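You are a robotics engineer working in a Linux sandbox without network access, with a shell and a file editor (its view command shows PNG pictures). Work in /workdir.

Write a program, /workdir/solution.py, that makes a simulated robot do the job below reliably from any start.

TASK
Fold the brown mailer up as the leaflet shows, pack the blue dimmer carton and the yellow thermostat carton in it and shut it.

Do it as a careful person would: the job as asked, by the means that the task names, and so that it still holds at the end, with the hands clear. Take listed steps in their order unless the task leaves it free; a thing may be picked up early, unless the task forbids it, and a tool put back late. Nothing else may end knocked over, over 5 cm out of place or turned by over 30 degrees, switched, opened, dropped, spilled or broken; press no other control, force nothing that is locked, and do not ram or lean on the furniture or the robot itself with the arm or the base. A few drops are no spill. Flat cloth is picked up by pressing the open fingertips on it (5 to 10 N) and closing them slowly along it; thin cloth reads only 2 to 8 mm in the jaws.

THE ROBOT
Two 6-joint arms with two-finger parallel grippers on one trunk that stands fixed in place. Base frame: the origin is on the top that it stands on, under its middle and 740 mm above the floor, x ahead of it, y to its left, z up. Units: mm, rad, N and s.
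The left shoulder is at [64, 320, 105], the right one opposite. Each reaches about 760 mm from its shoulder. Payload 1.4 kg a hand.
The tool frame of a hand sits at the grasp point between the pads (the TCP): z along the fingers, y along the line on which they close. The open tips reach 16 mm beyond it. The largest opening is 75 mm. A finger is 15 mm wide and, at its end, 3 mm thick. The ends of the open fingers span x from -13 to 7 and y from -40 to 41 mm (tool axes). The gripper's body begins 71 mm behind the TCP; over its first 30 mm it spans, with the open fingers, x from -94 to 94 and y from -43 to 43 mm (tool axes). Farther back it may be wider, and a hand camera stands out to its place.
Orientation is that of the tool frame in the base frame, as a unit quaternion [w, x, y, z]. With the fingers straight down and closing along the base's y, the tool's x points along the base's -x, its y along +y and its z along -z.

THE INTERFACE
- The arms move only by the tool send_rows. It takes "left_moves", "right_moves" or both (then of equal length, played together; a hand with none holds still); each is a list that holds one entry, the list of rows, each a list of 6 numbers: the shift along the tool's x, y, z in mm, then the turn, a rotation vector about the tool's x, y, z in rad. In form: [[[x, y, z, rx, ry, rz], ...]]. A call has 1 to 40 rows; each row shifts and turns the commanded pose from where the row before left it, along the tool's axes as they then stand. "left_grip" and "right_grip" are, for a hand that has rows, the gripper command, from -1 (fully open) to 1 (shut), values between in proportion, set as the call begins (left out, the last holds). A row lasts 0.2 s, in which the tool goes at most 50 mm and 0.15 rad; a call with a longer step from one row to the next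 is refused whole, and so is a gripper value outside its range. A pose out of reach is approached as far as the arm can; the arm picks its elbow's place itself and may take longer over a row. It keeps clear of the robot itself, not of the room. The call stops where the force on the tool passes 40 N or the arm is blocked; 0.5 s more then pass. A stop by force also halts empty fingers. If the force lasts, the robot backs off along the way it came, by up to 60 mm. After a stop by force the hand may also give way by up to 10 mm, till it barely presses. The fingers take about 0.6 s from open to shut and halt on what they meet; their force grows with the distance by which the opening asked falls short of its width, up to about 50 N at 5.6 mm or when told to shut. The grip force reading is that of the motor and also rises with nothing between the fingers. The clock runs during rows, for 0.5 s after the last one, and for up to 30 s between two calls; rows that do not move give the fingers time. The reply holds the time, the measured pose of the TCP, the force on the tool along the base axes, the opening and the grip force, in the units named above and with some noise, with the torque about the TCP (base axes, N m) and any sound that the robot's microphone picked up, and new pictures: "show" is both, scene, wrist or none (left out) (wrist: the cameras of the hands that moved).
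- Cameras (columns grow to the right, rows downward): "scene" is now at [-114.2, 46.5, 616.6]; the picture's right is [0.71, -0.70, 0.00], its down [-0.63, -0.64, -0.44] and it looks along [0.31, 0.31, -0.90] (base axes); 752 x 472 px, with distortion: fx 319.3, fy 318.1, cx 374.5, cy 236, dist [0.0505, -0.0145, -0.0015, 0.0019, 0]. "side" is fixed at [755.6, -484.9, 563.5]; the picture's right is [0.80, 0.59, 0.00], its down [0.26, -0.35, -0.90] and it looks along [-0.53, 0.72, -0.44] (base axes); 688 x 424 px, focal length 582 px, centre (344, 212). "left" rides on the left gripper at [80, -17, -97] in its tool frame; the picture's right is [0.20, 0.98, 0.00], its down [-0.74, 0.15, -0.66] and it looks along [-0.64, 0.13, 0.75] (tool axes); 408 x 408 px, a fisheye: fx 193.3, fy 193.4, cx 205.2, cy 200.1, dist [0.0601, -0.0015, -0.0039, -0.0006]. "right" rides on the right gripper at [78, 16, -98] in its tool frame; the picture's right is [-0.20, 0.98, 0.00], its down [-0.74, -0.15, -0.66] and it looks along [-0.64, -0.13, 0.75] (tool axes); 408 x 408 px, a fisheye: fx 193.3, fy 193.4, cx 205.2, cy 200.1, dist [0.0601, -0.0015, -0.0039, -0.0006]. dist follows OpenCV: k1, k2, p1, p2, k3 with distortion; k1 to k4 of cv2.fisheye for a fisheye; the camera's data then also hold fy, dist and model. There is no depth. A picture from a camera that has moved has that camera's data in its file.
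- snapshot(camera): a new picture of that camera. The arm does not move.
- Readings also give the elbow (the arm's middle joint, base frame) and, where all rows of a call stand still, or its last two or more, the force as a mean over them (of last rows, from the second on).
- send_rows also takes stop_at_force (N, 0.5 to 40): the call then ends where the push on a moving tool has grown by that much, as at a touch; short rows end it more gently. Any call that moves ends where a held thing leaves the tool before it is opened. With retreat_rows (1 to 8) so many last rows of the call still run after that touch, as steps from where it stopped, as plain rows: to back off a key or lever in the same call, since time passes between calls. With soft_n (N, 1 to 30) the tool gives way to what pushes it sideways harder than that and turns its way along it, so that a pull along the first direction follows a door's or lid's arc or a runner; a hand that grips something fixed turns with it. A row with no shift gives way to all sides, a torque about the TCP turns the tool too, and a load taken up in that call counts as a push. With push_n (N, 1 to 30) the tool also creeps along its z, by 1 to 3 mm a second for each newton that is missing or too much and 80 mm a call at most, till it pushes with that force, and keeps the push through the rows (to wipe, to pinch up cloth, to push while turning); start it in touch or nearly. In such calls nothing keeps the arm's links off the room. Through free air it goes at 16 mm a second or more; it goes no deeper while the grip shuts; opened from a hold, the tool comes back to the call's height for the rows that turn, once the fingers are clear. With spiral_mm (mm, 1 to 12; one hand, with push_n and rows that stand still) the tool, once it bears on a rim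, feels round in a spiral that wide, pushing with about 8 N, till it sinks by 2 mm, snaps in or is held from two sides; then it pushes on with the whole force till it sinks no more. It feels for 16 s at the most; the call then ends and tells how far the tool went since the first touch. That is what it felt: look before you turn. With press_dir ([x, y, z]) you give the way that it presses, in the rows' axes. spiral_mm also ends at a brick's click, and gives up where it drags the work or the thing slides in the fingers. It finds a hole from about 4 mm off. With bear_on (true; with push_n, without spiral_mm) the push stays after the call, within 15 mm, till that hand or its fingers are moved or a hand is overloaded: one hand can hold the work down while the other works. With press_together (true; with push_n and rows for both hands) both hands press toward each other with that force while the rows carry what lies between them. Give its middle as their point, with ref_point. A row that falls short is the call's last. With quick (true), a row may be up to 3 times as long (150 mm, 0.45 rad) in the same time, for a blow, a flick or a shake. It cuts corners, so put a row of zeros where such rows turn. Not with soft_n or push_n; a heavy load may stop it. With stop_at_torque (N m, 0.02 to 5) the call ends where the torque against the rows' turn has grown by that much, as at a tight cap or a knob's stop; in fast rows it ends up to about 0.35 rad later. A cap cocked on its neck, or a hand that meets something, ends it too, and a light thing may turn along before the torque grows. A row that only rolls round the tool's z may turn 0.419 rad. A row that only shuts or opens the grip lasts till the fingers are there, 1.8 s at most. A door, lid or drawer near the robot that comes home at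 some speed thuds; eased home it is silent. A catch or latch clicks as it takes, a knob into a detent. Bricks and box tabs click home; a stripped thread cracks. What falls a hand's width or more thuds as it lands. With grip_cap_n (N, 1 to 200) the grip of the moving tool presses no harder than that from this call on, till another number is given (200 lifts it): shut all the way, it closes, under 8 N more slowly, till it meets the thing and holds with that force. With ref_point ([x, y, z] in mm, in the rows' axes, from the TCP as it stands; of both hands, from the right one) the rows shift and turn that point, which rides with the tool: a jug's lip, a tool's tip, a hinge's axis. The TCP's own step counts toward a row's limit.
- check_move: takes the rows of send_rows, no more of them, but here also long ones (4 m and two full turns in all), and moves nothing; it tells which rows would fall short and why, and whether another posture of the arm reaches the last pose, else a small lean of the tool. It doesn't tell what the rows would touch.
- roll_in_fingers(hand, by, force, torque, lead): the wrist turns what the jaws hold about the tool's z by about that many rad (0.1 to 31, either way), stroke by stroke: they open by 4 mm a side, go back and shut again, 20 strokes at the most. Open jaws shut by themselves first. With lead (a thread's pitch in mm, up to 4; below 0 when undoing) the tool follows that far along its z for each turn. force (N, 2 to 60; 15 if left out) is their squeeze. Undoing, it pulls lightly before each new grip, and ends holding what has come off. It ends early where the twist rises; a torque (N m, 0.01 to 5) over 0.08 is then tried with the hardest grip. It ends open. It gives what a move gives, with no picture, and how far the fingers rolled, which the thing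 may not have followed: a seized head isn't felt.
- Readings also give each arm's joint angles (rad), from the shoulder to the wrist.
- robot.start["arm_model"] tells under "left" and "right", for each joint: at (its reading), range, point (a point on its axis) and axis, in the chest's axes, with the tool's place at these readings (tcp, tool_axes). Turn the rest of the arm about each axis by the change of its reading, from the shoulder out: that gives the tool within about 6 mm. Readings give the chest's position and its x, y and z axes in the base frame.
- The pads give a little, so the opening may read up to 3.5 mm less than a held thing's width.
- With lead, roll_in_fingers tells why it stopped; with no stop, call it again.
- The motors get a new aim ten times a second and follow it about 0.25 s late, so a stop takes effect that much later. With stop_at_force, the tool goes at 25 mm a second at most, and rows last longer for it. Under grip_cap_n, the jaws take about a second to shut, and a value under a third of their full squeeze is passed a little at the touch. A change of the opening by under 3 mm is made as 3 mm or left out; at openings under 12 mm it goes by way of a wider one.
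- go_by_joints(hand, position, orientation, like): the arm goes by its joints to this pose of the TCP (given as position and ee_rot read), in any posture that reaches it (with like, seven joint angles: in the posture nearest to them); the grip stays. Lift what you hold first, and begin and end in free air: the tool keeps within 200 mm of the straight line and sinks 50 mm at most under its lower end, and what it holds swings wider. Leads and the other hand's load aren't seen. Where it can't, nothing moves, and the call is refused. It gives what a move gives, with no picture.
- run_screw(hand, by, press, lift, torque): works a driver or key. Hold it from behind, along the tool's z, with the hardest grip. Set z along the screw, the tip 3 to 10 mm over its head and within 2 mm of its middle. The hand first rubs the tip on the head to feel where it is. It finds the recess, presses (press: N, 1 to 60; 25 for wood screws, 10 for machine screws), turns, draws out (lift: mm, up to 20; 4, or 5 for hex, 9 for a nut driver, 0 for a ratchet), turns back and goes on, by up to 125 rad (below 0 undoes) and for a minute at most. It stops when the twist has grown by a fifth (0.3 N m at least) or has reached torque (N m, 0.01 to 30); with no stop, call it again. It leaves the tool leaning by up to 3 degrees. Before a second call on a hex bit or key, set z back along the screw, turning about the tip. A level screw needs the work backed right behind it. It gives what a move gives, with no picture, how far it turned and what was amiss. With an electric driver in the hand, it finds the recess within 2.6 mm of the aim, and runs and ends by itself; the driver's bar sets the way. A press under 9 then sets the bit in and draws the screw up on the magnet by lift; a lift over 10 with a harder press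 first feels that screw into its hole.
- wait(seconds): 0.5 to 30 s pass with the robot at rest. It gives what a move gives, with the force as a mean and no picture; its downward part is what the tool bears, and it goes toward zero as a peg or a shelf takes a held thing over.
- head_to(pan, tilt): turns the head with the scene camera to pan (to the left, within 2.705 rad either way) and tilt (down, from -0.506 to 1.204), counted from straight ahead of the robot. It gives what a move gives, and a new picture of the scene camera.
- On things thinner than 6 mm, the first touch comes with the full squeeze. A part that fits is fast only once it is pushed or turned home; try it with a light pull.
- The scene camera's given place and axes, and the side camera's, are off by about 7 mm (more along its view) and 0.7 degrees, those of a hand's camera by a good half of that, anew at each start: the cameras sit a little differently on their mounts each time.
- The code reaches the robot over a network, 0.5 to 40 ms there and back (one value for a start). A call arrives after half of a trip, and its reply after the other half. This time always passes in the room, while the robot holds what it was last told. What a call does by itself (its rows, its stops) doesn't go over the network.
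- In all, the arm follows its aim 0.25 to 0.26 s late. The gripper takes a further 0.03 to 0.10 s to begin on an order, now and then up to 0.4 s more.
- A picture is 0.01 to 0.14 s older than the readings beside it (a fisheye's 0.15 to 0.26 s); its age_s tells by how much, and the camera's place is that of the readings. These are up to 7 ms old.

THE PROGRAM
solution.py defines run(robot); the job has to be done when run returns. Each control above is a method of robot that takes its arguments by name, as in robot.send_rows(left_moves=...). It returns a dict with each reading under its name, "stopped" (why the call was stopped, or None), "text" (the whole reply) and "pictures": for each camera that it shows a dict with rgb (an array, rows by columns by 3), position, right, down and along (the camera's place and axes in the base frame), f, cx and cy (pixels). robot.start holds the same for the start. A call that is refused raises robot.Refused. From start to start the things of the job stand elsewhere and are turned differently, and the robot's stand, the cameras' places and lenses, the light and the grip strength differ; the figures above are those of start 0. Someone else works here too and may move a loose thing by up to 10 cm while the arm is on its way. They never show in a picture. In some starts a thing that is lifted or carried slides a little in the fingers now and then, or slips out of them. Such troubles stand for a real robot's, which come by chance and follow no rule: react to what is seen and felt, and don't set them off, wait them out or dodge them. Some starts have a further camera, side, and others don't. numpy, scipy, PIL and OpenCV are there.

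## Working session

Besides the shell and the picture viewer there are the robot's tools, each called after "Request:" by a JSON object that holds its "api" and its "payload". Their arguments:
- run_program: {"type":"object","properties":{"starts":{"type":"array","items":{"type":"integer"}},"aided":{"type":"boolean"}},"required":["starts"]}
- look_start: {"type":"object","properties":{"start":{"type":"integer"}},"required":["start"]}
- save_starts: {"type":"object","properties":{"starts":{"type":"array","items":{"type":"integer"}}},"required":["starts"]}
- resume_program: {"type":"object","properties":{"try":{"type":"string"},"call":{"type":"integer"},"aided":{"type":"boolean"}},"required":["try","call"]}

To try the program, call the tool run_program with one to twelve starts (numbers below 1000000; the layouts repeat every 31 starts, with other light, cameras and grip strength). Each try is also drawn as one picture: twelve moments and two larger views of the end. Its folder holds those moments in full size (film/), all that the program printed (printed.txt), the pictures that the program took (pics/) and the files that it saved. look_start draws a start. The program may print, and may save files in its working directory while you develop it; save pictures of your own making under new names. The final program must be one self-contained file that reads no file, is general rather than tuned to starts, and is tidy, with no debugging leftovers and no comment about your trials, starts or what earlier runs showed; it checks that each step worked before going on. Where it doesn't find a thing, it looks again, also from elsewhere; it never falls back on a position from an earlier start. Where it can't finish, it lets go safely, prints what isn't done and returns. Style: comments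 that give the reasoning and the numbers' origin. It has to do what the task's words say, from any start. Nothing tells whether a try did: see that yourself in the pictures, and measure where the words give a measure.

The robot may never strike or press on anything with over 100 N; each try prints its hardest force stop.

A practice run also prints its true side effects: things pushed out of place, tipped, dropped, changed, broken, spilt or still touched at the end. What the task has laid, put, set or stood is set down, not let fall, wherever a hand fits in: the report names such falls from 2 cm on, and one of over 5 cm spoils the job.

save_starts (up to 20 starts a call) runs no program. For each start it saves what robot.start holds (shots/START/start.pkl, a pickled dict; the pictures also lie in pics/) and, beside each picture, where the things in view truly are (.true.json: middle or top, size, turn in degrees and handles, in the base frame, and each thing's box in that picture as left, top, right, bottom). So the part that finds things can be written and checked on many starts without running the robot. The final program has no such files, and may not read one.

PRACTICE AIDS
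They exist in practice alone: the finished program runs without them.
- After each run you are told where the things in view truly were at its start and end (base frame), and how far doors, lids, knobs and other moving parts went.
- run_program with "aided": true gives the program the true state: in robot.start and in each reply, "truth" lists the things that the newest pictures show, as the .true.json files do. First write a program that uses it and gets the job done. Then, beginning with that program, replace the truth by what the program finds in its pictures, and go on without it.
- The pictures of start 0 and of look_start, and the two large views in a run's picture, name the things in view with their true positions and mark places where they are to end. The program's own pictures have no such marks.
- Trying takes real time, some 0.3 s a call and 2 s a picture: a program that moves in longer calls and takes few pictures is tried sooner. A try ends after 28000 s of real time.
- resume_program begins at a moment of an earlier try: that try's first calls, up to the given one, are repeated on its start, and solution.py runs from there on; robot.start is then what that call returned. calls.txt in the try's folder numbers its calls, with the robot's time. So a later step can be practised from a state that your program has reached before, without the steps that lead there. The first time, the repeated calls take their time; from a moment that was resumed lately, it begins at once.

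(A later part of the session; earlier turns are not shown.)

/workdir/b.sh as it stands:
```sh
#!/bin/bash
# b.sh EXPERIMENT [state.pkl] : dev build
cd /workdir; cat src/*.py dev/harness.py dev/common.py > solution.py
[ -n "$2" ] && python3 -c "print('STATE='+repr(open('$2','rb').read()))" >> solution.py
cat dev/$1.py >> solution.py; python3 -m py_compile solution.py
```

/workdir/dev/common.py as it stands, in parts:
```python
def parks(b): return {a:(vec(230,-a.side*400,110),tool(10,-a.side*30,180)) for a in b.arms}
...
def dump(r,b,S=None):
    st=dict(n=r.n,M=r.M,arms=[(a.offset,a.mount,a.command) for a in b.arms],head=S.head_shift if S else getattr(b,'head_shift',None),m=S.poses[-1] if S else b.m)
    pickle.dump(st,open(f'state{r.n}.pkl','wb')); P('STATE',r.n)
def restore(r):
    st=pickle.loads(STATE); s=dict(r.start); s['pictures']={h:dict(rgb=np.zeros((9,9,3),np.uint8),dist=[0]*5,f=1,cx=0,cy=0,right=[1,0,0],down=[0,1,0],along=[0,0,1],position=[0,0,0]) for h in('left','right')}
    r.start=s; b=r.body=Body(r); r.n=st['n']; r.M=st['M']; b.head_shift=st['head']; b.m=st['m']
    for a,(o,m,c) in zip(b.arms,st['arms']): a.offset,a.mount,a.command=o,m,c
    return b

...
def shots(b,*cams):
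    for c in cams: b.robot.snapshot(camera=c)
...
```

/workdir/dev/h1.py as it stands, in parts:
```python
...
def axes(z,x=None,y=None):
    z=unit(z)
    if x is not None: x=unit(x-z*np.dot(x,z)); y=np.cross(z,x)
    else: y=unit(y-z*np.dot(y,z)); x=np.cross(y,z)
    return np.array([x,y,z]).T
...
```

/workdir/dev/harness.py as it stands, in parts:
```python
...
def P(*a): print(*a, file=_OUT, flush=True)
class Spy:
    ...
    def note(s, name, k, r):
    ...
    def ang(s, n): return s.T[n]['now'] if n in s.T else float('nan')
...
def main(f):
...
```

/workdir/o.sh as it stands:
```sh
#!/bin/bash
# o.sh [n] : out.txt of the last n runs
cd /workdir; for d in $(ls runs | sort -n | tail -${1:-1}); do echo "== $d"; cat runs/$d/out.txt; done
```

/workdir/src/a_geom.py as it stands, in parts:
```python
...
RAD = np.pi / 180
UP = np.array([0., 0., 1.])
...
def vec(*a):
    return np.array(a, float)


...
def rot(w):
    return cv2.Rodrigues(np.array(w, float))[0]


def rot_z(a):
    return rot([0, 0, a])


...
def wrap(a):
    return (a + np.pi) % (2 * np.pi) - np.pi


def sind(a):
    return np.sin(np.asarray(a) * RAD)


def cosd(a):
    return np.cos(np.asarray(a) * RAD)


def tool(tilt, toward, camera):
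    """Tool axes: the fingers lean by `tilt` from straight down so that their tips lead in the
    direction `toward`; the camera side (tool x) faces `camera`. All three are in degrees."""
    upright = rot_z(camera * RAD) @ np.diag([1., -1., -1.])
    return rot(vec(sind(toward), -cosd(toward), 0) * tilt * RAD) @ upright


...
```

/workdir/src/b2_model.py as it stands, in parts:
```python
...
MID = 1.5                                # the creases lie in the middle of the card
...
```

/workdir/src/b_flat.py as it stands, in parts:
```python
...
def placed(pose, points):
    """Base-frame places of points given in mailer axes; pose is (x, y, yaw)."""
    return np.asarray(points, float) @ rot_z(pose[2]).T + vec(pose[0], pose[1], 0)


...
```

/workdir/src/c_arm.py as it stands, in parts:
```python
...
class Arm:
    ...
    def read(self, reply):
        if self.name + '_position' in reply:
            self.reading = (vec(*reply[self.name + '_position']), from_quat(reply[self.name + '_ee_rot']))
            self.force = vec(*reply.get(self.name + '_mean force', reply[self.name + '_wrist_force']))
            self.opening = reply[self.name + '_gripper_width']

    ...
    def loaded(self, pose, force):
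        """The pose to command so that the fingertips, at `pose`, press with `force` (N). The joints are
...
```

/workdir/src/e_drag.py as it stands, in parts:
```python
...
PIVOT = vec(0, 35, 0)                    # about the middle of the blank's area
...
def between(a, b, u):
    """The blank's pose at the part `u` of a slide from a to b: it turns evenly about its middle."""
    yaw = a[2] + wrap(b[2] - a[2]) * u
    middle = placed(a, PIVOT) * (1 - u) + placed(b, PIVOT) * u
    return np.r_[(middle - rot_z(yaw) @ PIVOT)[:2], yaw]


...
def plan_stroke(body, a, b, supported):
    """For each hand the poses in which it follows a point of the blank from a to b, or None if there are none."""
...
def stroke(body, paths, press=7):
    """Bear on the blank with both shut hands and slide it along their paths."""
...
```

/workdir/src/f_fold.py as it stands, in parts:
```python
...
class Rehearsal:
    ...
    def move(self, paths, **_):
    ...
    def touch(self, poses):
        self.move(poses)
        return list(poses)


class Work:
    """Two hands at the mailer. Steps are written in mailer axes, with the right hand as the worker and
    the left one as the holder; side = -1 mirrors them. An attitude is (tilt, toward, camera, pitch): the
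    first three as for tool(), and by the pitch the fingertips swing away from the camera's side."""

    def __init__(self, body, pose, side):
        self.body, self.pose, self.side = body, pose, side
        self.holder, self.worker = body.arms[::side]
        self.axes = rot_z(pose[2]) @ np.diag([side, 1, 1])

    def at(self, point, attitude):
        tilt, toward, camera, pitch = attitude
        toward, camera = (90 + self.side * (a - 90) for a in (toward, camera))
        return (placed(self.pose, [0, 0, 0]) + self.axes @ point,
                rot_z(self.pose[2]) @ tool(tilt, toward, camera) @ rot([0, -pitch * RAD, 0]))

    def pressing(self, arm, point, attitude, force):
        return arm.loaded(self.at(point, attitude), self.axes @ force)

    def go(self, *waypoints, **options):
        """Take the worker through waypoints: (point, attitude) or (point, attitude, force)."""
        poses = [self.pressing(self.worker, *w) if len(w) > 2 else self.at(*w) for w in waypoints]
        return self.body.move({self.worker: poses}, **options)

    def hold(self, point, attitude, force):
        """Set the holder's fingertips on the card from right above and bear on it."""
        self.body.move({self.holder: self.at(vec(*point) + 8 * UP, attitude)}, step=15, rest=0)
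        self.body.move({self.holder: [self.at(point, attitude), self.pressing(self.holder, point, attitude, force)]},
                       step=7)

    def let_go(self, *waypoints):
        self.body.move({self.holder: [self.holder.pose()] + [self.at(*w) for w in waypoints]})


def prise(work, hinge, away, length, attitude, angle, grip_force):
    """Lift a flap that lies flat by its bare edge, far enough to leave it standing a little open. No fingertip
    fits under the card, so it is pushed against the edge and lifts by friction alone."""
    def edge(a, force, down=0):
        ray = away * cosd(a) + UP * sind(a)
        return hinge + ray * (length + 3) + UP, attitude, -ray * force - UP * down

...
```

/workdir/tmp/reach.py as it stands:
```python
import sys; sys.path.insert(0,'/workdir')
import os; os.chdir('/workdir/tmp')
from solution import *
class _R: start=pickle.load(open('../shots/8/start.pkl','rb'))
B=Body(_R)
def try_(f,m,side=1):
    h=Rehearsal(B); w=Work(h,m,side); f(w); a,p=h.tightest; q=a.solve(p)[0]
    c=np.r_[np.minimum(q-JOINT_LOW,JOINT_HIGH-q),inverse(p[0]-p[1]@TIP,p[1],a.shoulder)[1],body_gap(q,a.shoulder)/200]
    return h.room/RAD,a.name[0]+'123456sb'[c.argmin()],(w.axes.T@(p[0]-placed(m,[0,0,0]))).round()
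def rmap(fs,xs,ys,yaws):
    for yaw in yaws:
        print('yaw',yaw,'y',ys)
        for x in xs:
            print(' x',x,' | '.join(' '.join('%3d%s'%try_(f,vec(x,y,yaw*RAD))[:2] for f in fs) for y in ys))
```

```bash
cd /workdir && python3 - <<'E'
s=open('src/f_fold.py').read()
a=s.index('class Work:')
s=s[:a]+'''class Work:
    """Two hands at the mailer. Steps are written in mailer axes for one choice of the hands; side = -1 mirrors
    them. An attitude is (tilt, toward, camera, pitch): the first three as for tool(), and by the pitch the
    fingertips swing away from the camera's side. The worker's points are those of its trailing fingertip."""

    def __init__(self, body, pose, side):
        self.body, self.pose, self.side, self.opening = body, pose, side, 0
        self.holder, self.worker = body.arms[::side]
        self.axes = rot_z(pose[2]) @ np.diag([side, 1, 1])

    def at(self, point, attitude, opening=0):
        tilt, toward, camera, pitch = attitude
        toward, camera = (90 + self.side * (a - 90) for a in (toward, camera))
        R = rot_z(self.pose[2]) @ tool(tilt, toward, camera) @ rot([0, -pitch * RAD, 0])
        ahead = R[:, 1] * np.sign(R[:, 1] @ rot_z(self.pose[2] + toward * RAD)[:, 0])
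        return placed(self.pose, [0, 0, 0]) + self.axes @ point + ahead * opening / 2, R

    def aim(self, point, attitude, force=None):
        pose = self.at(point, attitude, self.opening)
        return pose if force is None else self.worker.loaded(pose, self.axes @ force)

    def go(self, *waypoints, opening=None, **options):
        """Take the worker through waypoints: (point, attitude) or (point, attitude, force)."""
        if opening is not None:
            self.opening, options['grip'] = opening, {self.worker: opening}
        return self.body.move({self.worker: [self.aim(*w) for w in waypoints]}, **options)

    def begin(self, holder, worker, opening=0):
        """Bring both hands to their first waypoints."""
        self.opening = opening
        self.body.move({self.holder: self.at(*holder), self.worker: self.aim(*worker)}, swing=True,
                       grip={self.holder: 0, self.worker: opening})

    def hold(self, point, attitude, force):
        """Set the holder's fingertips on the card from right above and bear on it."""
        pose = self.at(point, attitude)
        self.body.move({self.holder: self.at(point + 8 * UP, attitude)}, step=15, rest=0)
        self.body.move({self.holder: [pose, self.holder.loaded(pose, self.axes @ force)]}, step=7)

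    def let_go(self, *waypoints):
        self.body.move({self.holder: [self.holder.pose()] + [self.at(*w) for w in waypoints]})


def prise(work, hinge, away, length, attitude, angle, push, lift):
    """Lift a flap that lies flat by its bare edge, far enough to leave it standing a little open. No fingertip
    fits under the card, so it is pushed against the edge, thrice as hard as it has to lift, and holds by friction."""
    def edge(a, push, lift):
        ray, normal = away * cosd(a) + UP * sind(a), UP * cosd(a) - away * sind(a)
        return hinge + ray * (length + 2) + UP, attitude, normal * lift - ray * push

    before = hinge + away * (length + 14) + UP
    work.body.touch({work.worker: work.aim(before, attitude)})
    work.go((before, attitude, -4 * UP), edge(0, push, -4), step=8)
    work.go(*(edge(a, push, lift) for a in np.linspace(0, angle, 4)[1:]), step=14)
    work.go(edge(angle - 8, 0, 0), (before + 8 * away + 25 * UP, attitude), step=18)


def wall_point(hinge, away, angle, radius, force=0):
    """A fingertip on the outside of a wall folded to `angle`, and its push."""
    ray, normal = away * cosd(angle) + UP * sind(angle), UP * cosd(angle) - away * sind(angle)
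    return hinge + MID * UP + ray * radius - normal * 3, normal * force


def raise_back_wall(work):
    """Crease the back wall. It has no free edge, so the hand gets in under the tuck and the lid."""
    away, hinge, upright, low = vec(0, 1, 0), vec(0, 59, 0), (8, -90, 0, 8), (52, -90, 0, 14)
    on_wall, on_floor, steep, leaning = vec(0, 92, 4), vec(0, -25, 5), (25, 90, 0, 0), (50, 90, 0, 0)
    work.begin((on_wall + 45 * UP, steep), (vec(0, 305, 45), upright))
    work.hold(on_wall, steep, vec(0, 4, -20))
    prise(work, vec(0, 122, 0), away, 169.5, upright, 34, 6, 2)
    work.body.note('prised')
    work.let_go((on_wall + 40 * UP, steep), (on_floor + 40 * UP, leaning))
    work.hold(on_floor, leaning, vec(0, 5, -18))
    work.go((vec(0, 312, 22), low), (vec(0, 305, 8), low), (vec(0, 275, 8), low), (vec(0, 262, 16), low), step=10)
    work.body.note('under')
    work.go(*((wall_point(hinge, away, a, r)[0], (52, -90, 0, pitch))
              for a, r, pitch in ((17, 197, 18), (35, 187, 25), (58, 175, 28), (75, 120, 25), (88, 52, 14))), step=18)
    work.body.note('lifted')
    push = [wall_point(hinge, away, a, 46, force) for a, force in ((110, 3), (130, 5), (145, 11))]
    work.go(*((p, (tilt, -90, 0, 14), f) for (p, f), tilt in zip(push, (52, 45, 38))), step=10, rest=2)
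    work.body.note('pushed')
    work.go((push[0][0], low), (vec(0, 110, 45), low), (vec(0, 215, 50), low))
    work.let_go((on_floor + vec(0, -30, 22), leaning), (on_floor + vec(0, -110, 70), leaning))


def raise_front_wall(work):
    """Crease the front wall. The hands swap their parts; the holder stands between the two walls."""
    work.holder, work.worker = work.worker, work.holder
    away, hinge, upright, low = vec(0, -1, 0), vec(-45, -59, 0), (8, 90, 0, 4), (45, 90, 0, 4)
    on_floor, steep = vec(35, 18, 4), (15, 180, 0, 0)
    work.begin((on_floor + vec(20, -20, 95), steep), (vec(28, -150, 45), upright), 30)
    work.hold(on_floor, steep, vec(0, -4, -26))
    prise(work, vec(28, -59, 0), away, 62.3, upright, 32, 12, 4)
    work.body.note('prised')
    work.go((vec(-45, -140, 20), low), step=20, rest=0)
    work.body.touch({work.worker: work.aim(vec(-45, -135, 2), low)})
    work.go((vec(-45, -135, 2), low, -2 * UP), (vec(-45, -110, 2), low, vec(0, 3, -2)), step=7)
    work.body.note('under')
    push = [wall_point(hinge, away, a, 46, force) for a, force in ((30, 3), (60, 3), (90, 3), (120, 4), (145, 11))]
    work.go(*((p, low, f) for p, f in push), step=10, rest=2)
    work.body.note('pushed')
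    work.go((push[3][0], low), (vec(-45, -100, 55), low), (vec(-45, -120, 90), low))
    work.let_go((on_floor + vec(20, -20, 95), steep))
'''
open('src/f_fold.py','w').write(s)
E
cat > dev/x8.py <<'E'
def ex(r):
    b=restore(r); b.cams=['side']; L,R=b.arms
    b.who='r'; raise_back_wall(Work(b,b.m,1)); b.move(parks(b),swing=True); b.note('done'); dump(r,b)
    b.who='l'; raise_front_wall(Work(b,b.m,1)); b.move(parks(b),swing=True); b.note('done'); dump(r,b)
run=main(ex)
E
./b.sh x8 runs/025_start8/state51.pkl; N=3 python3 tmp/dry.py 8 253 0 197; cd tmp; python3 -c "
from reach import *
rmap([raise_back_wall,raise_front_wall],(220,250,280,310),(-100,-50,0,50),(180,190,200))
print(try_(raise_front_wall,vec(253,0,197*RAD)))"
```

```text
STATE 105
calls 105 t 0.0 cpu 0

yaw 180 y (-100, -50, 0, 50)
 x 220 -12rb   6r4 | -10rb   6r4 | -14rb   1rb | -11rb   1rb
 x 250  -4rb   6r4 |  -3rb   6r4 |  -6rb   6r4 |  -3rb   6r4
 x 280   3rb   6r4 |   3rb   6r4 |   1rb   6r4 |   3rb   6r4
 x 310   6r4   6r4 |   9l4   6r4 |   9l4   6r4 |   9l4   6r4
yaw 190 y (-100, -50, 0, 50)
 x 220  -4rb   6r4 |   0rb   6r4 |   0rb   6r4 |  -4lb   0lb
 x 250   0r4   6r4 |   7rb   6r4 |   7rb   6r4 |   0lb   6r4
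 x 280  -1r4   6r4 |   8r4   6r4 |   9l4   6r4 |   6lb   6r4
 x 310  -3r4   6r4 |   7r4   6r4 |   9l4   6r4 |   9l4   6r4
yaw 200 y (-100, -50, 0, 50)
 x 220  -5r4   2lb |   3r4   6lb |   9lb   6r4 |   0lb   0lb
 x 250  -8r4   6r4 |   0r4   6r4 |   9l4   6r4 |   2lb   3lb
 x 280 -12r4   6r4 |  -2r4   6r4 |   7r4   6r4 |   5lb   6r4
 x 310 -19r4   6r4 |  -6r4   6r4 |   3r4   6r4 |   9lb   6r4
(np.float64(6.442230932022131), 'r4', array([-53., 326., 103.]))
```

Request:
{"api": "resume_program", "payload": {"try": "025_start8", "call": 51, "aided": true}}

```text
start 8: the program ran to its end; ended at 198 s after 51 calls; force stops 0; side effects: none; picture: runs/036_start8/film.png
truly, at the start (base frame, mm): brown mailer middle [219.0, 135.0, 2.0], turned 94.0 degrees; blue dimmer carton middle [252.0, 468.0, 19.0], turned 48.0 degrees; brown mailer inside top [215.0, 135.0, 3.0], turned 94.0 degrees; yellow thermostat carton middle [185.0, 528.0, 17.0], turned 48.0 degrees; order board middle [220.0, 497.0, 4.0], turned 48.0 degrees; brown mailer left inner wall middle [233.0, -59.0, 2.0], turned to 0.0 degrees (shut 90.0, open 0.0); brown mailer left wall top middle [230.0, -25.0, 2.0], turned to 0.0 degrees (shut 90.0, open 0.0); brown mailer left front ear middle [316.0, 25.0, 2.0], turned to -0.0 degrees (shut 90.0, open 0.0); brown mailer left outer wall middle [228.0, 10.0, 2.0], turned to -0.0 degrees (shut 90.0, open 0.0); brown mailer right inner wall middle [205.0, 328.0, 2.0], turned to 0.0 degrees (shut 90.0, open 0.0); brown mailer right wall top middle [207.0, 294.0, 2.0], turned to 0.0 degrees (shut 90.0, open 0.0); brown mailer left back ear middle [138.0, 12.0, 2.0], turned to 0.0 degrees (shut 90.0, open 0.0); brown mailer right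 back ear middle [122.0, 244.0, 2.0], turned to 0.0 degrees (shut 90.0, open 0.0); brown mailer right outer wall middle [210.0, 259.0, 2.0], turned to -0.0 degrees (shut 90.0, open 0.0)
truly, at the end (base frame, mm): brown mailer middle [215.0, 113.0, 2.0], turned -172.0 degrees; blue dimmer carton middle [252.0, 468.0, 19.0], turned 48.0 degrees; brown mailer inside top [216.0, 109.0, 3.0], turned -172.0 degrees; yellow thermostat carton middle [185.0, 528.0, 17.0], turned 48.0 degrees; order board middle [220.0, 497.0, 4.0], turned 48.0 degrees; brown mailer front wall middle [203.0, 203.0, 2.0], turned to 0.1 degrees (shut 90.0, open 0.0); brown mailer left front ear middle [318.0, 217.0, 2.0], turned to 0.3 degrees (shut 90.0, open 0.0); brown mailer right front ear middle [88.0, 186.0, 2.0], turned to 0.1 degrees (shut 90.0, open 0.0); brown mailer left outer wall middle [339.0, 130.0, 2.0], turned to -0.0 degrees (shut 90.0, open 0.0); brown mailer left wall top middle [374.0, 135.0, 2.0], turned to 0.3 degrees (shut 90.0, open 0.0); brown mailer left inner wall middle [408.0, 139.0, 2.0], turned to -0.0 degrees (shut 90.0, open 0.0); brown mailer right outer wall middle [91.0, 96.0, 2.0], turned to 0.0 degrees (shut 90.0, open 0.0); brown mailer right wall top middle [57.0, 92.0, 2.0], turned to 0.0 degrees (shut 90.0, open 0.0); brown mailer left back ear middle [342.0, 42.0, 10.0], turned to 0.2 degrees (shut 90.0, open 0.0); brown mailer back wall middle [227.0, 25.0, 10.0], turned to 16.0 degrees (shut 90.0, open 0.0); brown mailer tuck flap middle [230.0, 5.0, 161.0], turned to -0.3 degrees (shut 90.0, open 0.0)
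truly, parts that move: brown mailer left inner wall turns from 90 (shut) to 0 (open) degrees: 0 at the start, 0 to 0 on the way, -0 at the end; brown mailer left wall top turns from 90 (shut) to 0 (open) degrees: 0 at the start, 0 to 0.4 on the way, 0.3 at the end; brown mailer left front ear turns from 90 (shut) to 0 (open) degrees: -0 at the start, -0 to 0.3 on the way, 0.3 at the end; brown mailer left outer wall turns from 90 (shut) to 0 (open) degrees: -0 at the start, -0 to -0 on the way, -0 at the end; brown mailer right inner wall turns from 90 (shut) to 0 (open) degrees: 0 at the start, 0 to 0 on the way, 0 at the end; brown mailer right wall top turns from 90 (shut) to 0 (open) degrees: 0 at the start, 0 to 0 on the way, 0 at the end; brown mailer left back ear turns from 90 (shut) to 0 (open) degrees: 0 at the start, 0 to 0.2 on the way, 0.2 at the end; brown mailer right back ear turns from 90 (shut) to 0 (open) degrees: 0 at the start, 0 to 0.3 on the way, 0.2 at the end
```

```bash
cd /workdir && ./o.sh; CROP=250,80,620,424 python3 dev/sheet.py L side 1 999 280 1550
```

```text
== 036_start8
61 prised: r [ -4.9 311.6  27.9] e[-0.9  0.6  1.9] F[-1.2  0.6  1.6] w0 | M[253.0, -1.0] -163.0 t0 l=6
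67 under: r [ -5.3 264.7  12.3] e[-1.4  5.2 -3.7] F[-1.3  3.2 -0.9] w0 | M[253.0, -1.0] -163.0 t0 l=14
70 lifted: r [-5.7 60.3 60. ] e[-2.5 -1.   6.7] F[1.1 0.9 1.6] w0 | M[253.0, -1.0] -163.0 t0 bw=11 l=134
73 pushed: r [-5.  13.1 46.6] e[-21.   -8.5  35.1] F[ 1.9  9.6 13.6] w0 | M[253.0, -1.0] -163.0 t0 bw=39 llw=-9 l=140 rlw=-9 tf=-13
78 done: r [134.7 375.3 110.1] e[-4.   0.5  0.1] F[-0.2 -0.4  0.5] w0 | M[253.0, -1.0] -163.0 t0 bw=11 l=77
STATE 78
  !! call 84 : left hand out of reach, approached as far as the arm can: row 14 (row 14: the arm would meet the other arm; short by 7.0 mm and 0.017 rad)
  !! call 85 : left hand out of reach, approached as far as the arm can: row 1 (row 1: the arm would meet the other arm; short by 11.0 mm and 0.035 rad)
88 prised: l [17.6 -5.1 30.1] e[-3.7 13.7  2. ] F[-0.1  0.7 -0.6] w30 | M[214.0, 101.0] -172.0 t0 bw=15 l=100
94 under: l [-56.2  14.3  18.1] e[-0.3 13.6  5.2] F[ 0.9 -1.3  0.5] w30 | M[214.0, 101.0] -172.0 t0 bw=15 l=100
97 pushed: l [-63.5  83.5  27.5] e[-2.8 14.3 10.8] F[-0.9 -1.1  1.9] w30 | M[219.0, 99.0] -175.0 t0 bw=14 l=103
102 done: l [ -61.9 -269.7  103.7] e[-7.1 12.4 -6.3] F[ 1.1  1.5 -0.8] w30 | M[215.0, 113.0] -172.0 t0 bw=16
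STATE 102
calls 102 t 198.2 cpu 1
9
```

```bash
cd /workdir
python3 - <<'E'
s=open('src/f_fold.py').read()
a=s.index('def raise_back_wall'); b=s.index("    work.body.note('under')")
s=s[:a]+'''def break_back_crease(work):
    """Bend the back wall's crease for the first time, by lifting the floor at the front wall's edge. A crease is
    weaker once it has been bent; lifted from the lid's end instead, the lid's own crease would give first."""
    work.holder, work.worker = work.worker, work.holder
    on_wall, steep, upright = vec(20, 92, 4), (15, -90, 0, 5), (8, 90, 0, 4)
    work.begin((on_wall + 45 * UP, steep), (vec(28, -150, 45), upright))
    work.hold(on_wall, steep, vec(0, -3, -20))
    prise(work, vec(28, 59, 0), vec(0, -1, 0), 180.3, upright, 34, 6, 2.5)
    work.body.note('prised')
    work.let_go((on_wall + 70 * UP, steep))


def raise_back_wall(work):
    """Crease the back wall. It has no free edge, so the hand gets in under the tuck and the lid."""
    away, hinge, low = vec(0, 1, 0), vec(0, 59, 0), (52, -90, 0, 14)
    on_floor, leaning = vec(0, -25, 5), (50, 90, 0, 0)
    work.begin((on_floor + 60 * UP, leaning), (vec(0, 300, 85), (40, -90, 0, 20)))
    work.hold(on_floor, leaning, vec(0, 5, -18))
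    work.body.note('held')
    work.go((vec(0, 312, 40), low), (vec(0, 305, 9), low), (vec(0, 275, 9), low), (vec(0, 258, 18), low), step=12)
'''+s[b:]
s=s.replace("""        self.body.move({self.holder: [self.holder.pose()] + [self.at(*w) for w in waypoints]})""","""        self.body.move({self.holder: [self.held] + [self.at(*w) for w in waypoints]})""")
s=s.replace("""        pose = self.at(point, attitude)
        self.body.move({self.holder: self.at(point + 8""","""        self.held = pose = self.at(point, attitude)
        self.body.move({self.holder: self.at(point + 8""")
open('src/f_fold.py','w').write(s)
E
cat > dev/x8.py <<'E'
def ex(r):
    b=restore(r); b.cams=['side']; L,R=b.arms
    b.who='l'; break_back_crease(Work(b,b.m,1))
    b.who='r'; raise_back_wall(Work(b,b.m,1)); b.note('done'); b.move(parks(b),swing=True); b.note('parked'); dump(r,b)
    if r.ang('back wall')<60 or r.ang('lid')>30 or abs(r.pose()[1]-b.m[1])>8: return
    b.who='l'; raise_front_wall(Work(b,b.m,1)); b.note('done'); b.move(parks(b),swing=True); b.note('parked'); dump(r,b)
run=main(ex)
E
./b.sh x8 runs/025_start8/state51.pkl; N=3 python3 tmp/dry.py 8 253 0 197; cd tmp; python3 -c "
from reach import *
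rmap([break_back_crease,raise_back_wall,raise_front_wall],(220,250,280,310),(-100,-50,0,50),(190,200))"
```

```text
STATE 112
calls 112 t 0.0 cpu 0

yaw 190 y (-100, -50, 0, 50)
 x 220  -3rb  -4rb   7lb |   7rb   0rb  14lb |  17lb   0rb   6rb |   7lb  -4lb   0lb
 x 250   2rb  -3r4  15lb |  11rb   5r4  20lb |  22lb   7rb  12rb |  11lb   0lb   6lb
 x 280  10rb  -4r4  19rb |  17rb   5r4  24r4 |  26lb  14lb  19rb |  14lb   6lb  14lb
 x 310  18rb  -6r4  22rb |  24rb   3r4  25r4 |  27l4  14r4  22r4 |  18lb  13lb  18r4
yaw 200 y (-100, -50, 0, 50)
 x 220   0rb  -8r4   2lb |   7lb   0r4   6lb |  14lb   8r4  10l3 |   3lb   0lb   0lb
 x 250   7rb -11r4   9rb |  13lb  -2r4  13lb |  20lb   6r4  14lb |   9lb   2lb   3lb
 x 280  16rb -16r4  12rb |  20lb  -5r4  20lb |  25lb   4r4  18lb |  16lb   5lb   9lb
 x 310  23r4 -23r4  16rb |  25r4 -10r4  27r4 |  26r4   0r4  24lb |  22lb   9lb  15lb
```

Request:
{"api": "resume_program", "payload": {"try": "025_start8", "call": 51, "aided": true}}

```text
start 8: the program ran to its end; ended at 160 s after 32 calls; force stops 0; side effects: none; picture: runs/037_start8/film.png
truly, at the start (base frame, mm): brown mailer middle [219.0, 135.0, 2.0], turned 94.0 degrees; blue dimmer carton middle [252.0, 468.0, 19.0], turned 48.0 degrees; brown mailer inside top [215.0, 135.0, 3.0], turned 94.0 degrees; yellow thermostat carton middle [185.0, 528.0, 17.0], turned 48.0 degrees; order board middle [220.0, 497.0, 4.0], turned 48.0 degrees; brown mailer left inner wall middle [233.0, -59.0, 2.0], turned to 0.0 degrees (shut 90.0, open 0.0); brown mailer left wall top middle [230.0, -25.0, 2.0], turned to 0.0 degrees (shut 90.0, open 0.0); brown mailer left front ear middle [316.0, 25.0, 2.0], turned to -0.0 degrees (shut 90.0, open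 0.0); brown mailer left outer wall middle [228.0, 10.0, 2.0], turned to -0.0 degrees (shut 90.0, open 0.0); brown mailer right inner wall middle [205.0, 328.0, 2.0], turned to 0.0 degrees (shut 90.0, open 0.0); brown mailer right wall top middle [207.0, 294.0, 2.0], turned to 0.0 degrees (shut 90.0, open 0.0); brown mailer left back ear middle [138.0, 12.0, 2.0], turned to 0.0 degrees (shut 90.0, open 0.0); brown mailer right back ear middle [122.0, 244.0, 2.0], turned to 0.0 degrees (shut 90.0, open 0.0); brown mailer right outer wall middle [210.0, 259.0, 2.0], turned to -0.0 degrees (shut 90.0, open 0.0)
truly, at the end (base frame, mm): brown mailer middle [253.0, -1.0, 2.0], turned -163.0 degrees; blue dimmer carton middle [252.0, 468.0, 19.0], turned 48.0 degrees; brown mailer inside top [255.0, -5.0, 3.0], turned -163.0 degrees; yellow thermostat carton middle [185.0, 528.0, 17.0], turned 48.0 degrees; order board middle [220.0, 497.0, 4.0], turned 48.0 degrees; brown mailer tuck flap middle [332.0, -253.0, 2.0], turned to -0.0 degrees (shut 90.0, open 0.0); brown mailer right lid wing middle [206.0, -204.0, 2.0], turned to 0.2 degrees (shut 90.0, open 0.0); brown mailer lid middle [307.0, -172.0, 2.0], turned to 0.1 degrees (shut 90.0, open 0.0); brown mailer right back ear middle [169.0, -121.0, 2.0], turned to 0.3 degrees (shut 90.0, open 0.0); brown mailer left front ear middle [338.0, 119.0, 2.0], turned to 0.2 degrees (shut 90.0, open 0.0); brown mailer front wall middle [227.0, 85.0, 2.0], turned to 0.1 degrees (shut 90.0, open 0.0); brown mailer left lid wing middle [408.0, -141.0, 2.0], turned to 0.1 degrees (shut 90.0, open 0.0); brown mailer back wall middle [280.0, -87.0, 2.0], turned to -0.0 degrees (shut 90.0, open 0.0); brown mailer right front ear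 middle [116.0, 50.0, 2.0], turned to 0.1 degrees (shut 90.0, open 0.0); brown mailer right outer wall middle [134.0, -38.0, 2.0], turned to 0.3 degrees (shut 90.0, open 0.0); brown mailer right wall top middle [101.0, -48.0, 2.0], turned to -0.4 degrees (shut 90.0, open 0.0)
truly, parts that move: brown mailer left inner wall turns from 90 (shut) to 0 (open) degrees: 0 at the start, 0 to 0 on the way, 0 at the end; brown mailer left wall top turns from 90 (shut) to 0 (open) degrees: 0 at the start, 0 to 0.3 on the way, 0.3 at the end; brown mailer left front ear turns from 90 (shut) to 0 (open) degrees: -0 at the start, -0 to 0.3 on the way, 0.2 at the end; brown mailer left outer wall turns from 90 (shut) to 0 (open) degrees: -0 at the start, -0 to -0 on the way, 0 at the end; brown mailer right inner wall turns from 90 (shut) to 0 (open) degrees: 0 at the start, 0 to 0 on the way, 0 at the end; brown mailer right wall top turns from 90 (shut) to 0 (open) degrees: 0 at the start, -0.4 to 0 on the way, -0.4 at the end; brown mailer left back ear turns from 90 (shut) to 0 (open) degrees: 0 at the start, 0 to 0.2 on the way, 0.2 at the end; brown mailer right back ear turns from 90 (shut) to 0 (open) degrees: 0 at the start, 0 to 0.3 on the way, 0.3 at the end
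```

```bash
cd /workdir && ./o.sh; CROP=250,80,620,424 python3 dev/sheet.py L side 1 999 280 1550
```

```text
== 037_start8
61 prised: l [  26.7 -146.    27.3] e[ 0.8 -1.2  1.3] F[-0.3  2.2  0.4] w0 | M[253.0, 0.0] -163.0 t0 
67 held: r [ -4.7 297.7  83.9] e[-1.  -0.7 -1.1] F[ 0.9 -0.7 -0.3] w0 | M[253.0, 0.0] -163.0 t0 
70 under: r [ -3.5 256.6  16.6] e[ 0.3  1.1 -1.4] F[-1.9  3.4 -0.7] w0 | M[253.0, -1.0] -163.0 t0 
73 lifted: r [-0.1 62.5 51.5] e[ 3.   1.2 -1.8] F[ 1.2 -0.5  0.2] w0 | M[253.0, -1.0] -163.0 t0 
76 pushed: r [15.6 22.4 11.1] e[-0.3  0.8 -0.2] F[2.7 1.  0.3] w0 | M[253.0, -1.0] -163.0 t0 
80 done: r [ -4.7 211.5  49.6] e[-1.  -1.  -0.4] F[ 2.  -2.3 -0.1] w0 | M[253.0, -1.0] -163.0 t0 
83 parked: r [136.4 375.6 110.9] e[-2.3  0.8  0.9] F[-0.9 -3.4 -2.8] w0 | M[253.0, -1.0] -163.0 t0 
STATE 83
calls 83 t 159.6 cpu 0
7
```

```bash
cd /workdir && python3 tmp/lg.py L 52 59; python3 dev/sheet.py L film 1 4 330 1600; python3 tmp/lg.py 35 74 82 l
```

```text
52 send t=116.4 | l [  26.9 -153.    48.1] e[ 0.9 -1.5  3.1] F[-0.6 -0.5  0.5] w0 oz0.0 | r [19.2 92.4 47.2] e[ 2.2  1.9 -1.8] F[ 1.7  1.5 -0.2] w0 oz-4.5 
53 send t=117.5 | l [  26.6 -153.9   48. ] e[ 0.9 -1.5  3. ] F[-0.2 -1.2  1.3] w0 oz0.0 | r [15.9 89.4 13.5] e[-0.8 -0.1  1.5] F[-1.3  0.1  3.2] w0 oz-4.5 
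54 send t=119.8 | l [  26.6 -154.    48. ] e[ 0.9 -1.6  3. ] F[-0.1 -1.4  1.7] w0 oz0.0 | r [18.8 92.4 -1.1] e[-16.  -11.8  25.4] F[-4.5  0.4 17.4] w0 oz-4.5 
55 send t=121.2 | l [  26.9 -138.5   11.7] e[ 1.2 -0.8  2.7] F[-1.1 -0.4  3.8] w0 oz0.0 | r [19.2 91.9 -1.2] e[-15.6 -12.3  25.3] F[-1.6  1.6 16.7] w0 oz-4.5 
56 send t=122.9 | l [  26.6 -138.6   -2.5] e[ 0.9 -0.9  6.5] F[-0.4 -0.8  7. ] w0 oz0.0 | r [19.2 91.9 -1.2] e[-15.6 -12.3  25.3] F[-1.2  1.  16.4] w0 oz-4.5 
57 send t=125.4 | l [  27.1 -123.     1.9] e[ 11.9 -33.1  -7.1] F[ 0.4 -8.8  1.8] w0 oz3.6 | r [19.5 92.8 -1.2] e[-15.6 -12.3  25.3] F[-0.5  1.6 16. ] w0 oz-4.5 
58 send t=128.1 | l [ 14.7 -55.8 113.5] e[-2.1 -2.4 -0.4] F[ 2.6 -1.8 -3.6] w0 oz3.6 | r [19.5 92.9 -1.2] e[-15.5 -12.2  25.3] F[-1.6  0.3 16.6] w0 oz-4.5 
59 send t=130.4 | l [  26.7 -146.    27.3] e[ 0.8 -1.2  1.3] F[-0.3  2.2  0.4] w0 oz3.6 | r [19.6 93.  -1.2] e[-15.4 -12.2  25.3] F[-0.9  1.6 16.2] w0 oz-4.5 
4
74 send t=153.6 | l [ -97.5 -390.6  109.6] e[-2.2 -0.4 -0.4] F[-1.3 -0.1  1.3] w0 oz0.0 
75 send t=157.3 | l [ -97.4 -390.8  109.4] e[-2.1 -0.6 -0.6] F[-1.8  0.5  2.2] w0 oz0.0 
76 send t=160.9 | l [ -36.5 -140.9   37. ] e[ 0.9 -2.   1.9] F[ 0.2 -0.4  0.7] w0 oz0.0 
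77 send t=162.0 | l [ -36.9 -140.2    9.9] e[ 0.5 -1.2  1.8] F[-0.1  1.   0.9] w0 oz0.0 
78 send t=163.7 | l [ -37.1 -139.3   -3. ] e[ 0.3 -0.4  6.9] F[-1.3  0.   8.2] w0 oz0.0 
79 send t=167.0 | l [ -35.1 -123.2    2.4] e[ 21.3 -64.4 -21.5] F[ -0.7 -14.4   3.8] w0 oz3.2 
80 send t=168.1 | l [ -35.1 -122.     8.4] e[ 23.  -69.1 -34. ] F[  0.2 -10.8  -1.7] w0 oz3.2 
82 send t=169.1 | l [ -35.1 -120.7   15.6] e[ 22.5 -70.6 -34.5] F[ -0.8 -11.8  -2.8] w0 oz3.2 
```

```bash
cd /workdir && python3 - <<'E'
s=open('src/f_fold.py').read()
a=s.index('def prise'); b=s.index("def wall_point")
s=s[:a]+'''def prise(work, hinge, away, length, attitude, angle, push, lift):
    """Lift a flap that lies flat by its bare edge, far enough to leave it standing a little open. No fingertip
    fits under the card, so it is pushed against the edge, thrice as hard as it has to lift, and holds by friction."""
    def edge(a, push, lift, inward=0):
        ray, normal = away * cosd(a) + UP * sind(a), UP * cosd(a) - away * sind(a)
        return hinge + ray * (length + 2 - inward) + UP, attitude, normal * lift - ray * push

    before = hinge + away * (length + 14) + UP
    for _ in range(4):
        work.body.touch({work.worker: work.aim(before, attitude)})
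        # It slides up to the edge while it bears on the table, so that it meets the edge at its very foot.
        work.go((before, attitude, -5 * UP), edge(0, 3, -6, 8), edge(0, push, -6), step=8)
        work.go(*(edge(a, push, lift) for a in np.linspace(0, angle, 4)[1:]), step=14)
        # Had it slipped off, the push would have carried the hand some 4 mm a newton past the edge.
        held = np.linalg.norm(work.tip() - hinge) > length - 2 * push
        work.body.note(f'lifted {held} {np.linalg.norm(work.tip() - hinge) - length:.0f}')
        back = [edge(angle - 8, 0, 0)] if held else [(edge(angle + 15, 0, 0)[0], attitude)]
        work.go(*back, (edge(angle - 8, 0, 0, -20)[0], attitude), (before + 8 * away + 25 * UP, attitude), step=20)
        if held:
            return


'''+s[b:]
s=s.replace('''    def go(self, *waypoints''','''    def tip(self):
        """Where the worker's fingertips are, in mailer axes."""
        return self.axes.T @ (self.worker.pose()[0] - placed(self.pose, [0, 0, 0]))

    def go(self, *waypoints''')
s=s.replace("held = np.linalg.norm(work.tip() - hinge) > length - 2 * push","held = np.linalg.norm(work.tip() - hinge) > length - work.opening / 2 - 2 * push")
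s=s.replace("(8, 90, 0, 4)","(6, 90, 0, 2)")
open('src/f_fold.py','w').write(s)
E
./b.sh x8 runs/025_start8/state51.pkl; N=2 python3 tmp/dry.py 8 253 0 197
```

```text
calls 140 t 0.0 cpu 0
```

Request:
{"api": "resume_program", "payload": {"try": "025_start8", "call": 51, "aided": true}}

```text
start 8: the program ran to its end; ended at 193 s after 55 calls; force stops 0; side effects: none; picture: runs/038_start8/film.png
truly, at the start (base frame, mm): brown mailer middle [219.0, 135.0, 2.0], turned 94.0 degrees; blue dimmer carton middle [252.0, 468.0, 19.0], turned 48.0 degrees; brown mailer inside top [215.0, 135.0, 3.0], turned 94.0 degrees; yellow thermostat carton middle [185.0, 528.0, 17.0], turned 48.0 degrees; order board middle [220.0, 497.0, 4.0], turned 48.0 degrees; brown mailer left inner wall middle [233.0, -59.0, 2.0], turned to 0.0 degrees (shut 90.0, open 0.0); brown mailer left wall top middle [230.0, -25.0, 2.0], turned to 0.0 degrees (shut 90.0, open 0.0); brown mailer left front ear middle [316.0, 25.0, 2.0], turned to -0.0 degrees (shut 90.0, open 0.0); brown mailer left outer wall middle [228.0, 10.0, 2.0], turned to -0.0 degrees (shut 90.0, open 0.0); brown mailer right inner wall middle [205.0, 328.0, 2.0], turned to 0.0 degrees (shut 90.0, open 0.0); brown mailer right wall top middle [207.0, 294.0, 2.0], turned to 0.0 degrees (shut 90.0, open 0.0); brown mailer left back ear middle [138.0, 12.0, 2.0], turned to 0.0 degrees (shut 90.0, open 0.0); brown mailer right back ear middle [122.0, 244.0, 2.0], turned to 0.0 degrees (shut 90.0, open 0.0); brown mailer right outer wall middle [210.0, 259.0, 2.0], turned to -0.0 degrees (shut 90.0, open 0.0)
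truly, at the end (base frame, mm): brown mailer middle [254.0, -2.0, 2.0], turned -163.0 degrees; blue dimmer carton middle [252.0, 468.0, 19.0], turned 48.0 degrees; brown mailer inside top [255.0, -6.0, 3.0], turned -163.0 degrees; yellow thermostat carton middle [185.0, 528.0, 17.0], turned 48.0 degrees; order board middle [220.0, 497.0, 4.0], turned 48.0 degrees; brown mailer tuck flap middle [332.0, -255.0, 2.0], turned to -0.0 degrees (shut 90.0, open 0.0); brown mailer right lid wing middle [206.0, -205.0, 2.0], turned to 0.4 degrees (shut 90.0, open 0.0); brown mailer lid middle [307.0, -173.0, 2.0], turned to 0.1 degrees (shut 90.0, open 0.0); brown mailer right back ear middle [169.0, -121.0, 2.0], turned to 0.5 degrees (shut 90.0, open 0.0); brown mailer left front ear middle [339.0, 118.0, 2.0], turned to 0.1 degrees (shut 90.0, open 0.0); brown mailer front wall middle [228.0, 84.0, 2.0], turned to 0.0 degrees (shut 90.0, open 0.0); brown mailer left lid wing middle [408.0, -143.0, 2.0], turned to 0.1 degrees (shut 90.0, open 0.0); brown mailer back wall middle [281.0, -88.0, 2.0], turned to -0.0 degrees (shut 90.0, open 0.0); brown mailer right front ear middle [117.0, 49.0, 2.0], turned to 0.0 degrees (shut 90.0, open 0.0); brown mailer right outer wall middle [135.0, -39.0, 2.0], turned to 0.3 degrees (shut 90.0, open 0.0); brown mailer right wall top middle [101.0, -49.0, 2.0], turned to -0.4 degrees (shut 90.0, open 0.0)
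truly, parts that move: brown mailer left inner wall turns from 90 (shut) to 0 (open) degrees: 0 at the start, 0 to 0 on the way, 0 at the end; brown mailer left wall top turns from 90 (shut) to 0 (open) degrees: 0 at the start, 0 to 0.2 on the way, 0.2 at the end; brown mailer left front ear turns from 90 (shut) to 0 (open) degrees: -0 at the start, -0 to 0.3 on the way, 0.1 at the end; brown mailer left outer wall turns from 90 (shut) to 0 (open) degrees: -0 at the start, -0 to 0.1 on the way, 0 at the end; brown mailer right inner wall turns from 90 (shut) to 0 (open) degrees: 0 at the start, 0 to 0 on the way, 0 at the end; brown mailer right wall top turns from 90 (shut) to 0 (open) degrees: 0 at the start, -0.4 to 0 on the way, -0.4 at the end; brown mailer left back ear turns from 90 (shut) to 0 (open) degrees: 0 at the start, 0 to 0.3 on the way, 0.3 at the end; brown mailer right back ear turns from 90 (shut) to 0 (open) degrees: 0 at the start, 0 to 0.5 on the way, 0.5 at the end
```

```bash
cd /workdir && ./o.sh; CROP=250,80,620,424 python3 dev/sheet.py L side 1 999 280 1550
```

```text
== 038_start8
60 lifted False -21: l [ 15.8 -56.5 111.8] e[-1.2 -2.3 -0.4] F[ 0.4 -2.1 -2.9] w0 | M[254.0, -1.0] -163.0 t0 
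67 lifted False -21: l [ 17.  -56.3 112.9] e[ 0.  -2.1  0.7] F[ 0.3 -1.4 -0.2] w0 | M[254.0, -1.0] -163.0 t0 
74 lifted False -21: l [ 15.3 -56.5 111.7] e[-1.7 -2.3 -0.5] F[ 0.2 -3.1 -0.6] w0 | M[254.0, -1.0] -163.0 t0 
81 lifted False -20: l [ 14.9 -57.9 112.8] e[-1.8 -2.7  0.6] F[-0.2 -2.6 -1.8] w0 | M[254.0, -2.0] -163.0 t0 
84 prised: l [  27.2 -147.8   27.3] e[ 0.9 -0.9  1.3] F[-1.3  1.8  0.3] w0 | M[254.0, -2.0] -163.0 t0 
90 held: r [ -3.5 297.   84.3] e[-0.5 -0.1 -0.7] F[-0.1 -1.2  0. ] w0 | M[254.0, -1.0] -163.0 t0 
93 under: r [ -2.2 256.2  16.3] e[ 0.7  1.  -1.7] F[-1.4  2.4  0.6] w0 | M[254.0, -1.0] -163.0 t0 
96 lifted: r [-1.2 60.9 52.1] e[ 1.3  0.9 -1.2] F[2.2 0.3 0.7] w0 | M[254.0, -2.0] -163.0 t0 
99 pushed: r [16.1 21.  11.1] e[-0.5  0.7 -0.2] F[2.5 1.6 0.3] w0 | M[254.0, -2.0] -163.0 t0 
103 done: r [ -2.8 210.   49.5] e[ 0.2 -1.3 -0.5] F[ 0.9 -1.7 -0.4] w0 | M[254.0, -2.0] -163.0 t0 
106 parked: r [137.4 373.2 109.8] e[-2.  -0.4 -0.2] F[-2.4  0.7  0.7] w0 | M[254.0, -2.0] -163.0 t0 
STATE 106
calls 106 t 193.4 cpu 1
11
```

```bash
cd /workdir && python3 tmp/lg.py 36 56 72; python3 dev/sheet.py 36 side 1 90 424 1500
```

```text
56 send t=126.1 | l [-3.4 83.3 -1. ] e[-6.6 46.  61.3] F[ 0.6 -4.3 17.9] w0 oz0.0 | r [ -4.7 304.9  -3. ] e[-0.9  0.9  6. ] F[-0.   0.4  6.2] w0 oz-4.5 
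57 send t=128.2 | l [-3.4 83.3 -1. ] e[-6.6 46.  61.3] F[-0.7 -4.2 17.7] w0 oz0.0 | r [ -3.6 293.3   1.3] e[-11.6  29.6   3.8] F[2.2 6.3 3. ] w0 oz-0.5 
58 send t=130.7 | l [-3.7 82.4 -1. ] e[-6.6 46.  61.3] F[-0.7 -5.3 18.6] w0 oz0.0 | r [ -4.4 265.   94.4] e[-6.7 30.3 -3.2] F[-1.3  5.8  1.2] w0 oz-0.5 
59 send t=132.8 | l [-3.7 82.4 -1. ] e[-6.6 46.  61.3] F[-0.6 -3.9 17.2] w0 oz0.0 | r [ -4.9 311.6  27.9] e[-0.9  0.6  1.9] F[-1.2  0.6  1.6] w0 oz-0.5 
62 send t=135.8 | l [ -1.4 -27.7  44.6] e[ 1.4 -0.1 -0.4] F[-5.5  4.3 -0.1] w0 oz0.0 | r [ -4.8 311.7  27.8] e[-0.8  0.7  1.8] F[-0.2  0.1  0.4] w0 oz-0.5 
63 send t=136.9 | l [ -1.3 -28.7  14.1] e[ 1.4 -1.2  1.1] F[ 3.4 -2.6  2.3] w0 oz0.0 | r [ -4.9 311.5  27.8] e[-0.8  0.5  1.8] F[-0.4 -0.2  1.4] w0 oz-0.5 
64 send t=140.4 | l [ -2.  -35.4  -3.4] e[-17.1  43.9  54.2] F[ 1.  -3.6 13.9] w0 oz0.0 | r [ -4.8 311.4  27.7] e[-0.7  0.5  1.7] F[-0.3 -0.2  0.1] w0 oz-0.5 
65 send t=144.4 | l [ -1.9 -35.1  -3.7] e[-17.   44.3  53.9] F[ 0.9 -4.2 16.1] w0 oz0.0 | r [ -5.3 264.7  12.3] e[-1.4  5.2 -3.7] F[-1.3  3.2 -0.9] w0 oz-0.5 
68 send t=149.1 | l [ -2.  -34.8  -3.6] e[-17.1  44.5  54. ] F[-0.4 -3.3 15.4] w0 oz0.0 | r [-5.7 60.3 60. ] e[-2.5 -1.   6.7] F[1.1 0.9 1.6] w0 oz-0.5 
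71 send t=151.7 | l [ -2.  -34.8  -3.7] e[-17.1  44.5  53.9] F[ 0.1 -4.9 15.6] w0 oz0.0 | r [-5.  13.1 46.6] e[-21.   -8.5  35.1] F[ 1.9  9.6 13.6] w0 oz-0.5 
1
```

View /workdir/tmp/s.png

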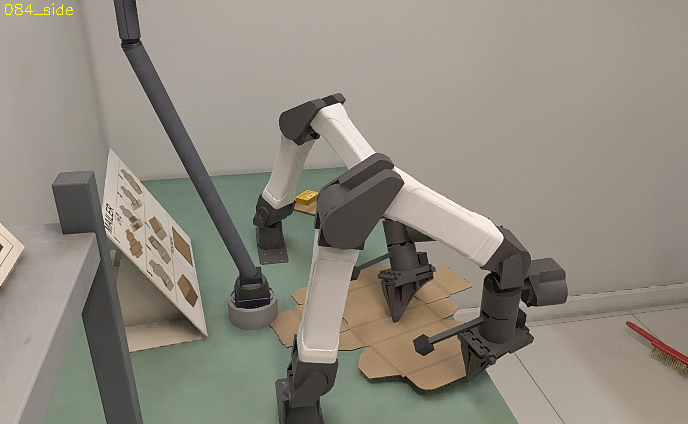

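```bash
cd /workdir && cat >> dev/common.py <<'E'
def goto(b,goal,tol=8):
    r=b.robot
    for k in range(7):
        m=r.pose(); turn=wrap(goal[2]-m[2]); d=np.linalg.norm(placed(goal,PIVOT)-placed(m,PIVOT))
        if abs(turn)<3*RAD and d<tol: break
        for u in (1.15,.7,.5,.35,.25):
            sub=between(m,goal,u); pl=plan_stroke(b,m,sub,lambda p:p[0]<360)
            if pl: break
        stroke(b,pl); b.move(parks(b),swing=True); shots(b,'scene'); P('stroke',u,sub*[1,1,1/RAD],r.pose()*[1,1,1/RAD])
        if not hasattr(r._r,'snapshot') or type(r._r).__name__=='Fake': break
    b.m=r.pose()
E
cat > dev/x8.py <<'E'
def ex(r):
    b=restore(r); b.cams=['side']; L,R=b.arms
    goto(b,vec(285,-15,195*RAD)); dump(r,b)
    b.who='l'; break_back_crease(Work(b,b.m,1))
    if r.ang('back wall')<3: return
    dump(r,b)
    b.who='r'; raise_back_wall(Work(b,b.m,1)); b.note('done'); b.move(parks(b),swing=True); b.note('parked'); dump(r,b)
    if r.ang('back wall')<60 or r.ang('lid')>30 or abs(r.pose()[1]-b.m[1])>8: return
    b.who='l'; raise_front_wall(Work(b,b.m,1)); b.note('done'); b.move(parks(b),swing=True); b.note('parked'); dump(r,b)
run=main(ex)
E
./b.sh x8 runs/025_start8/state51.pkl; N=2 python3 tmp/dry.py 8 283 -15 195
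```

```text
calls 148 t 0.0 cpu 0
```

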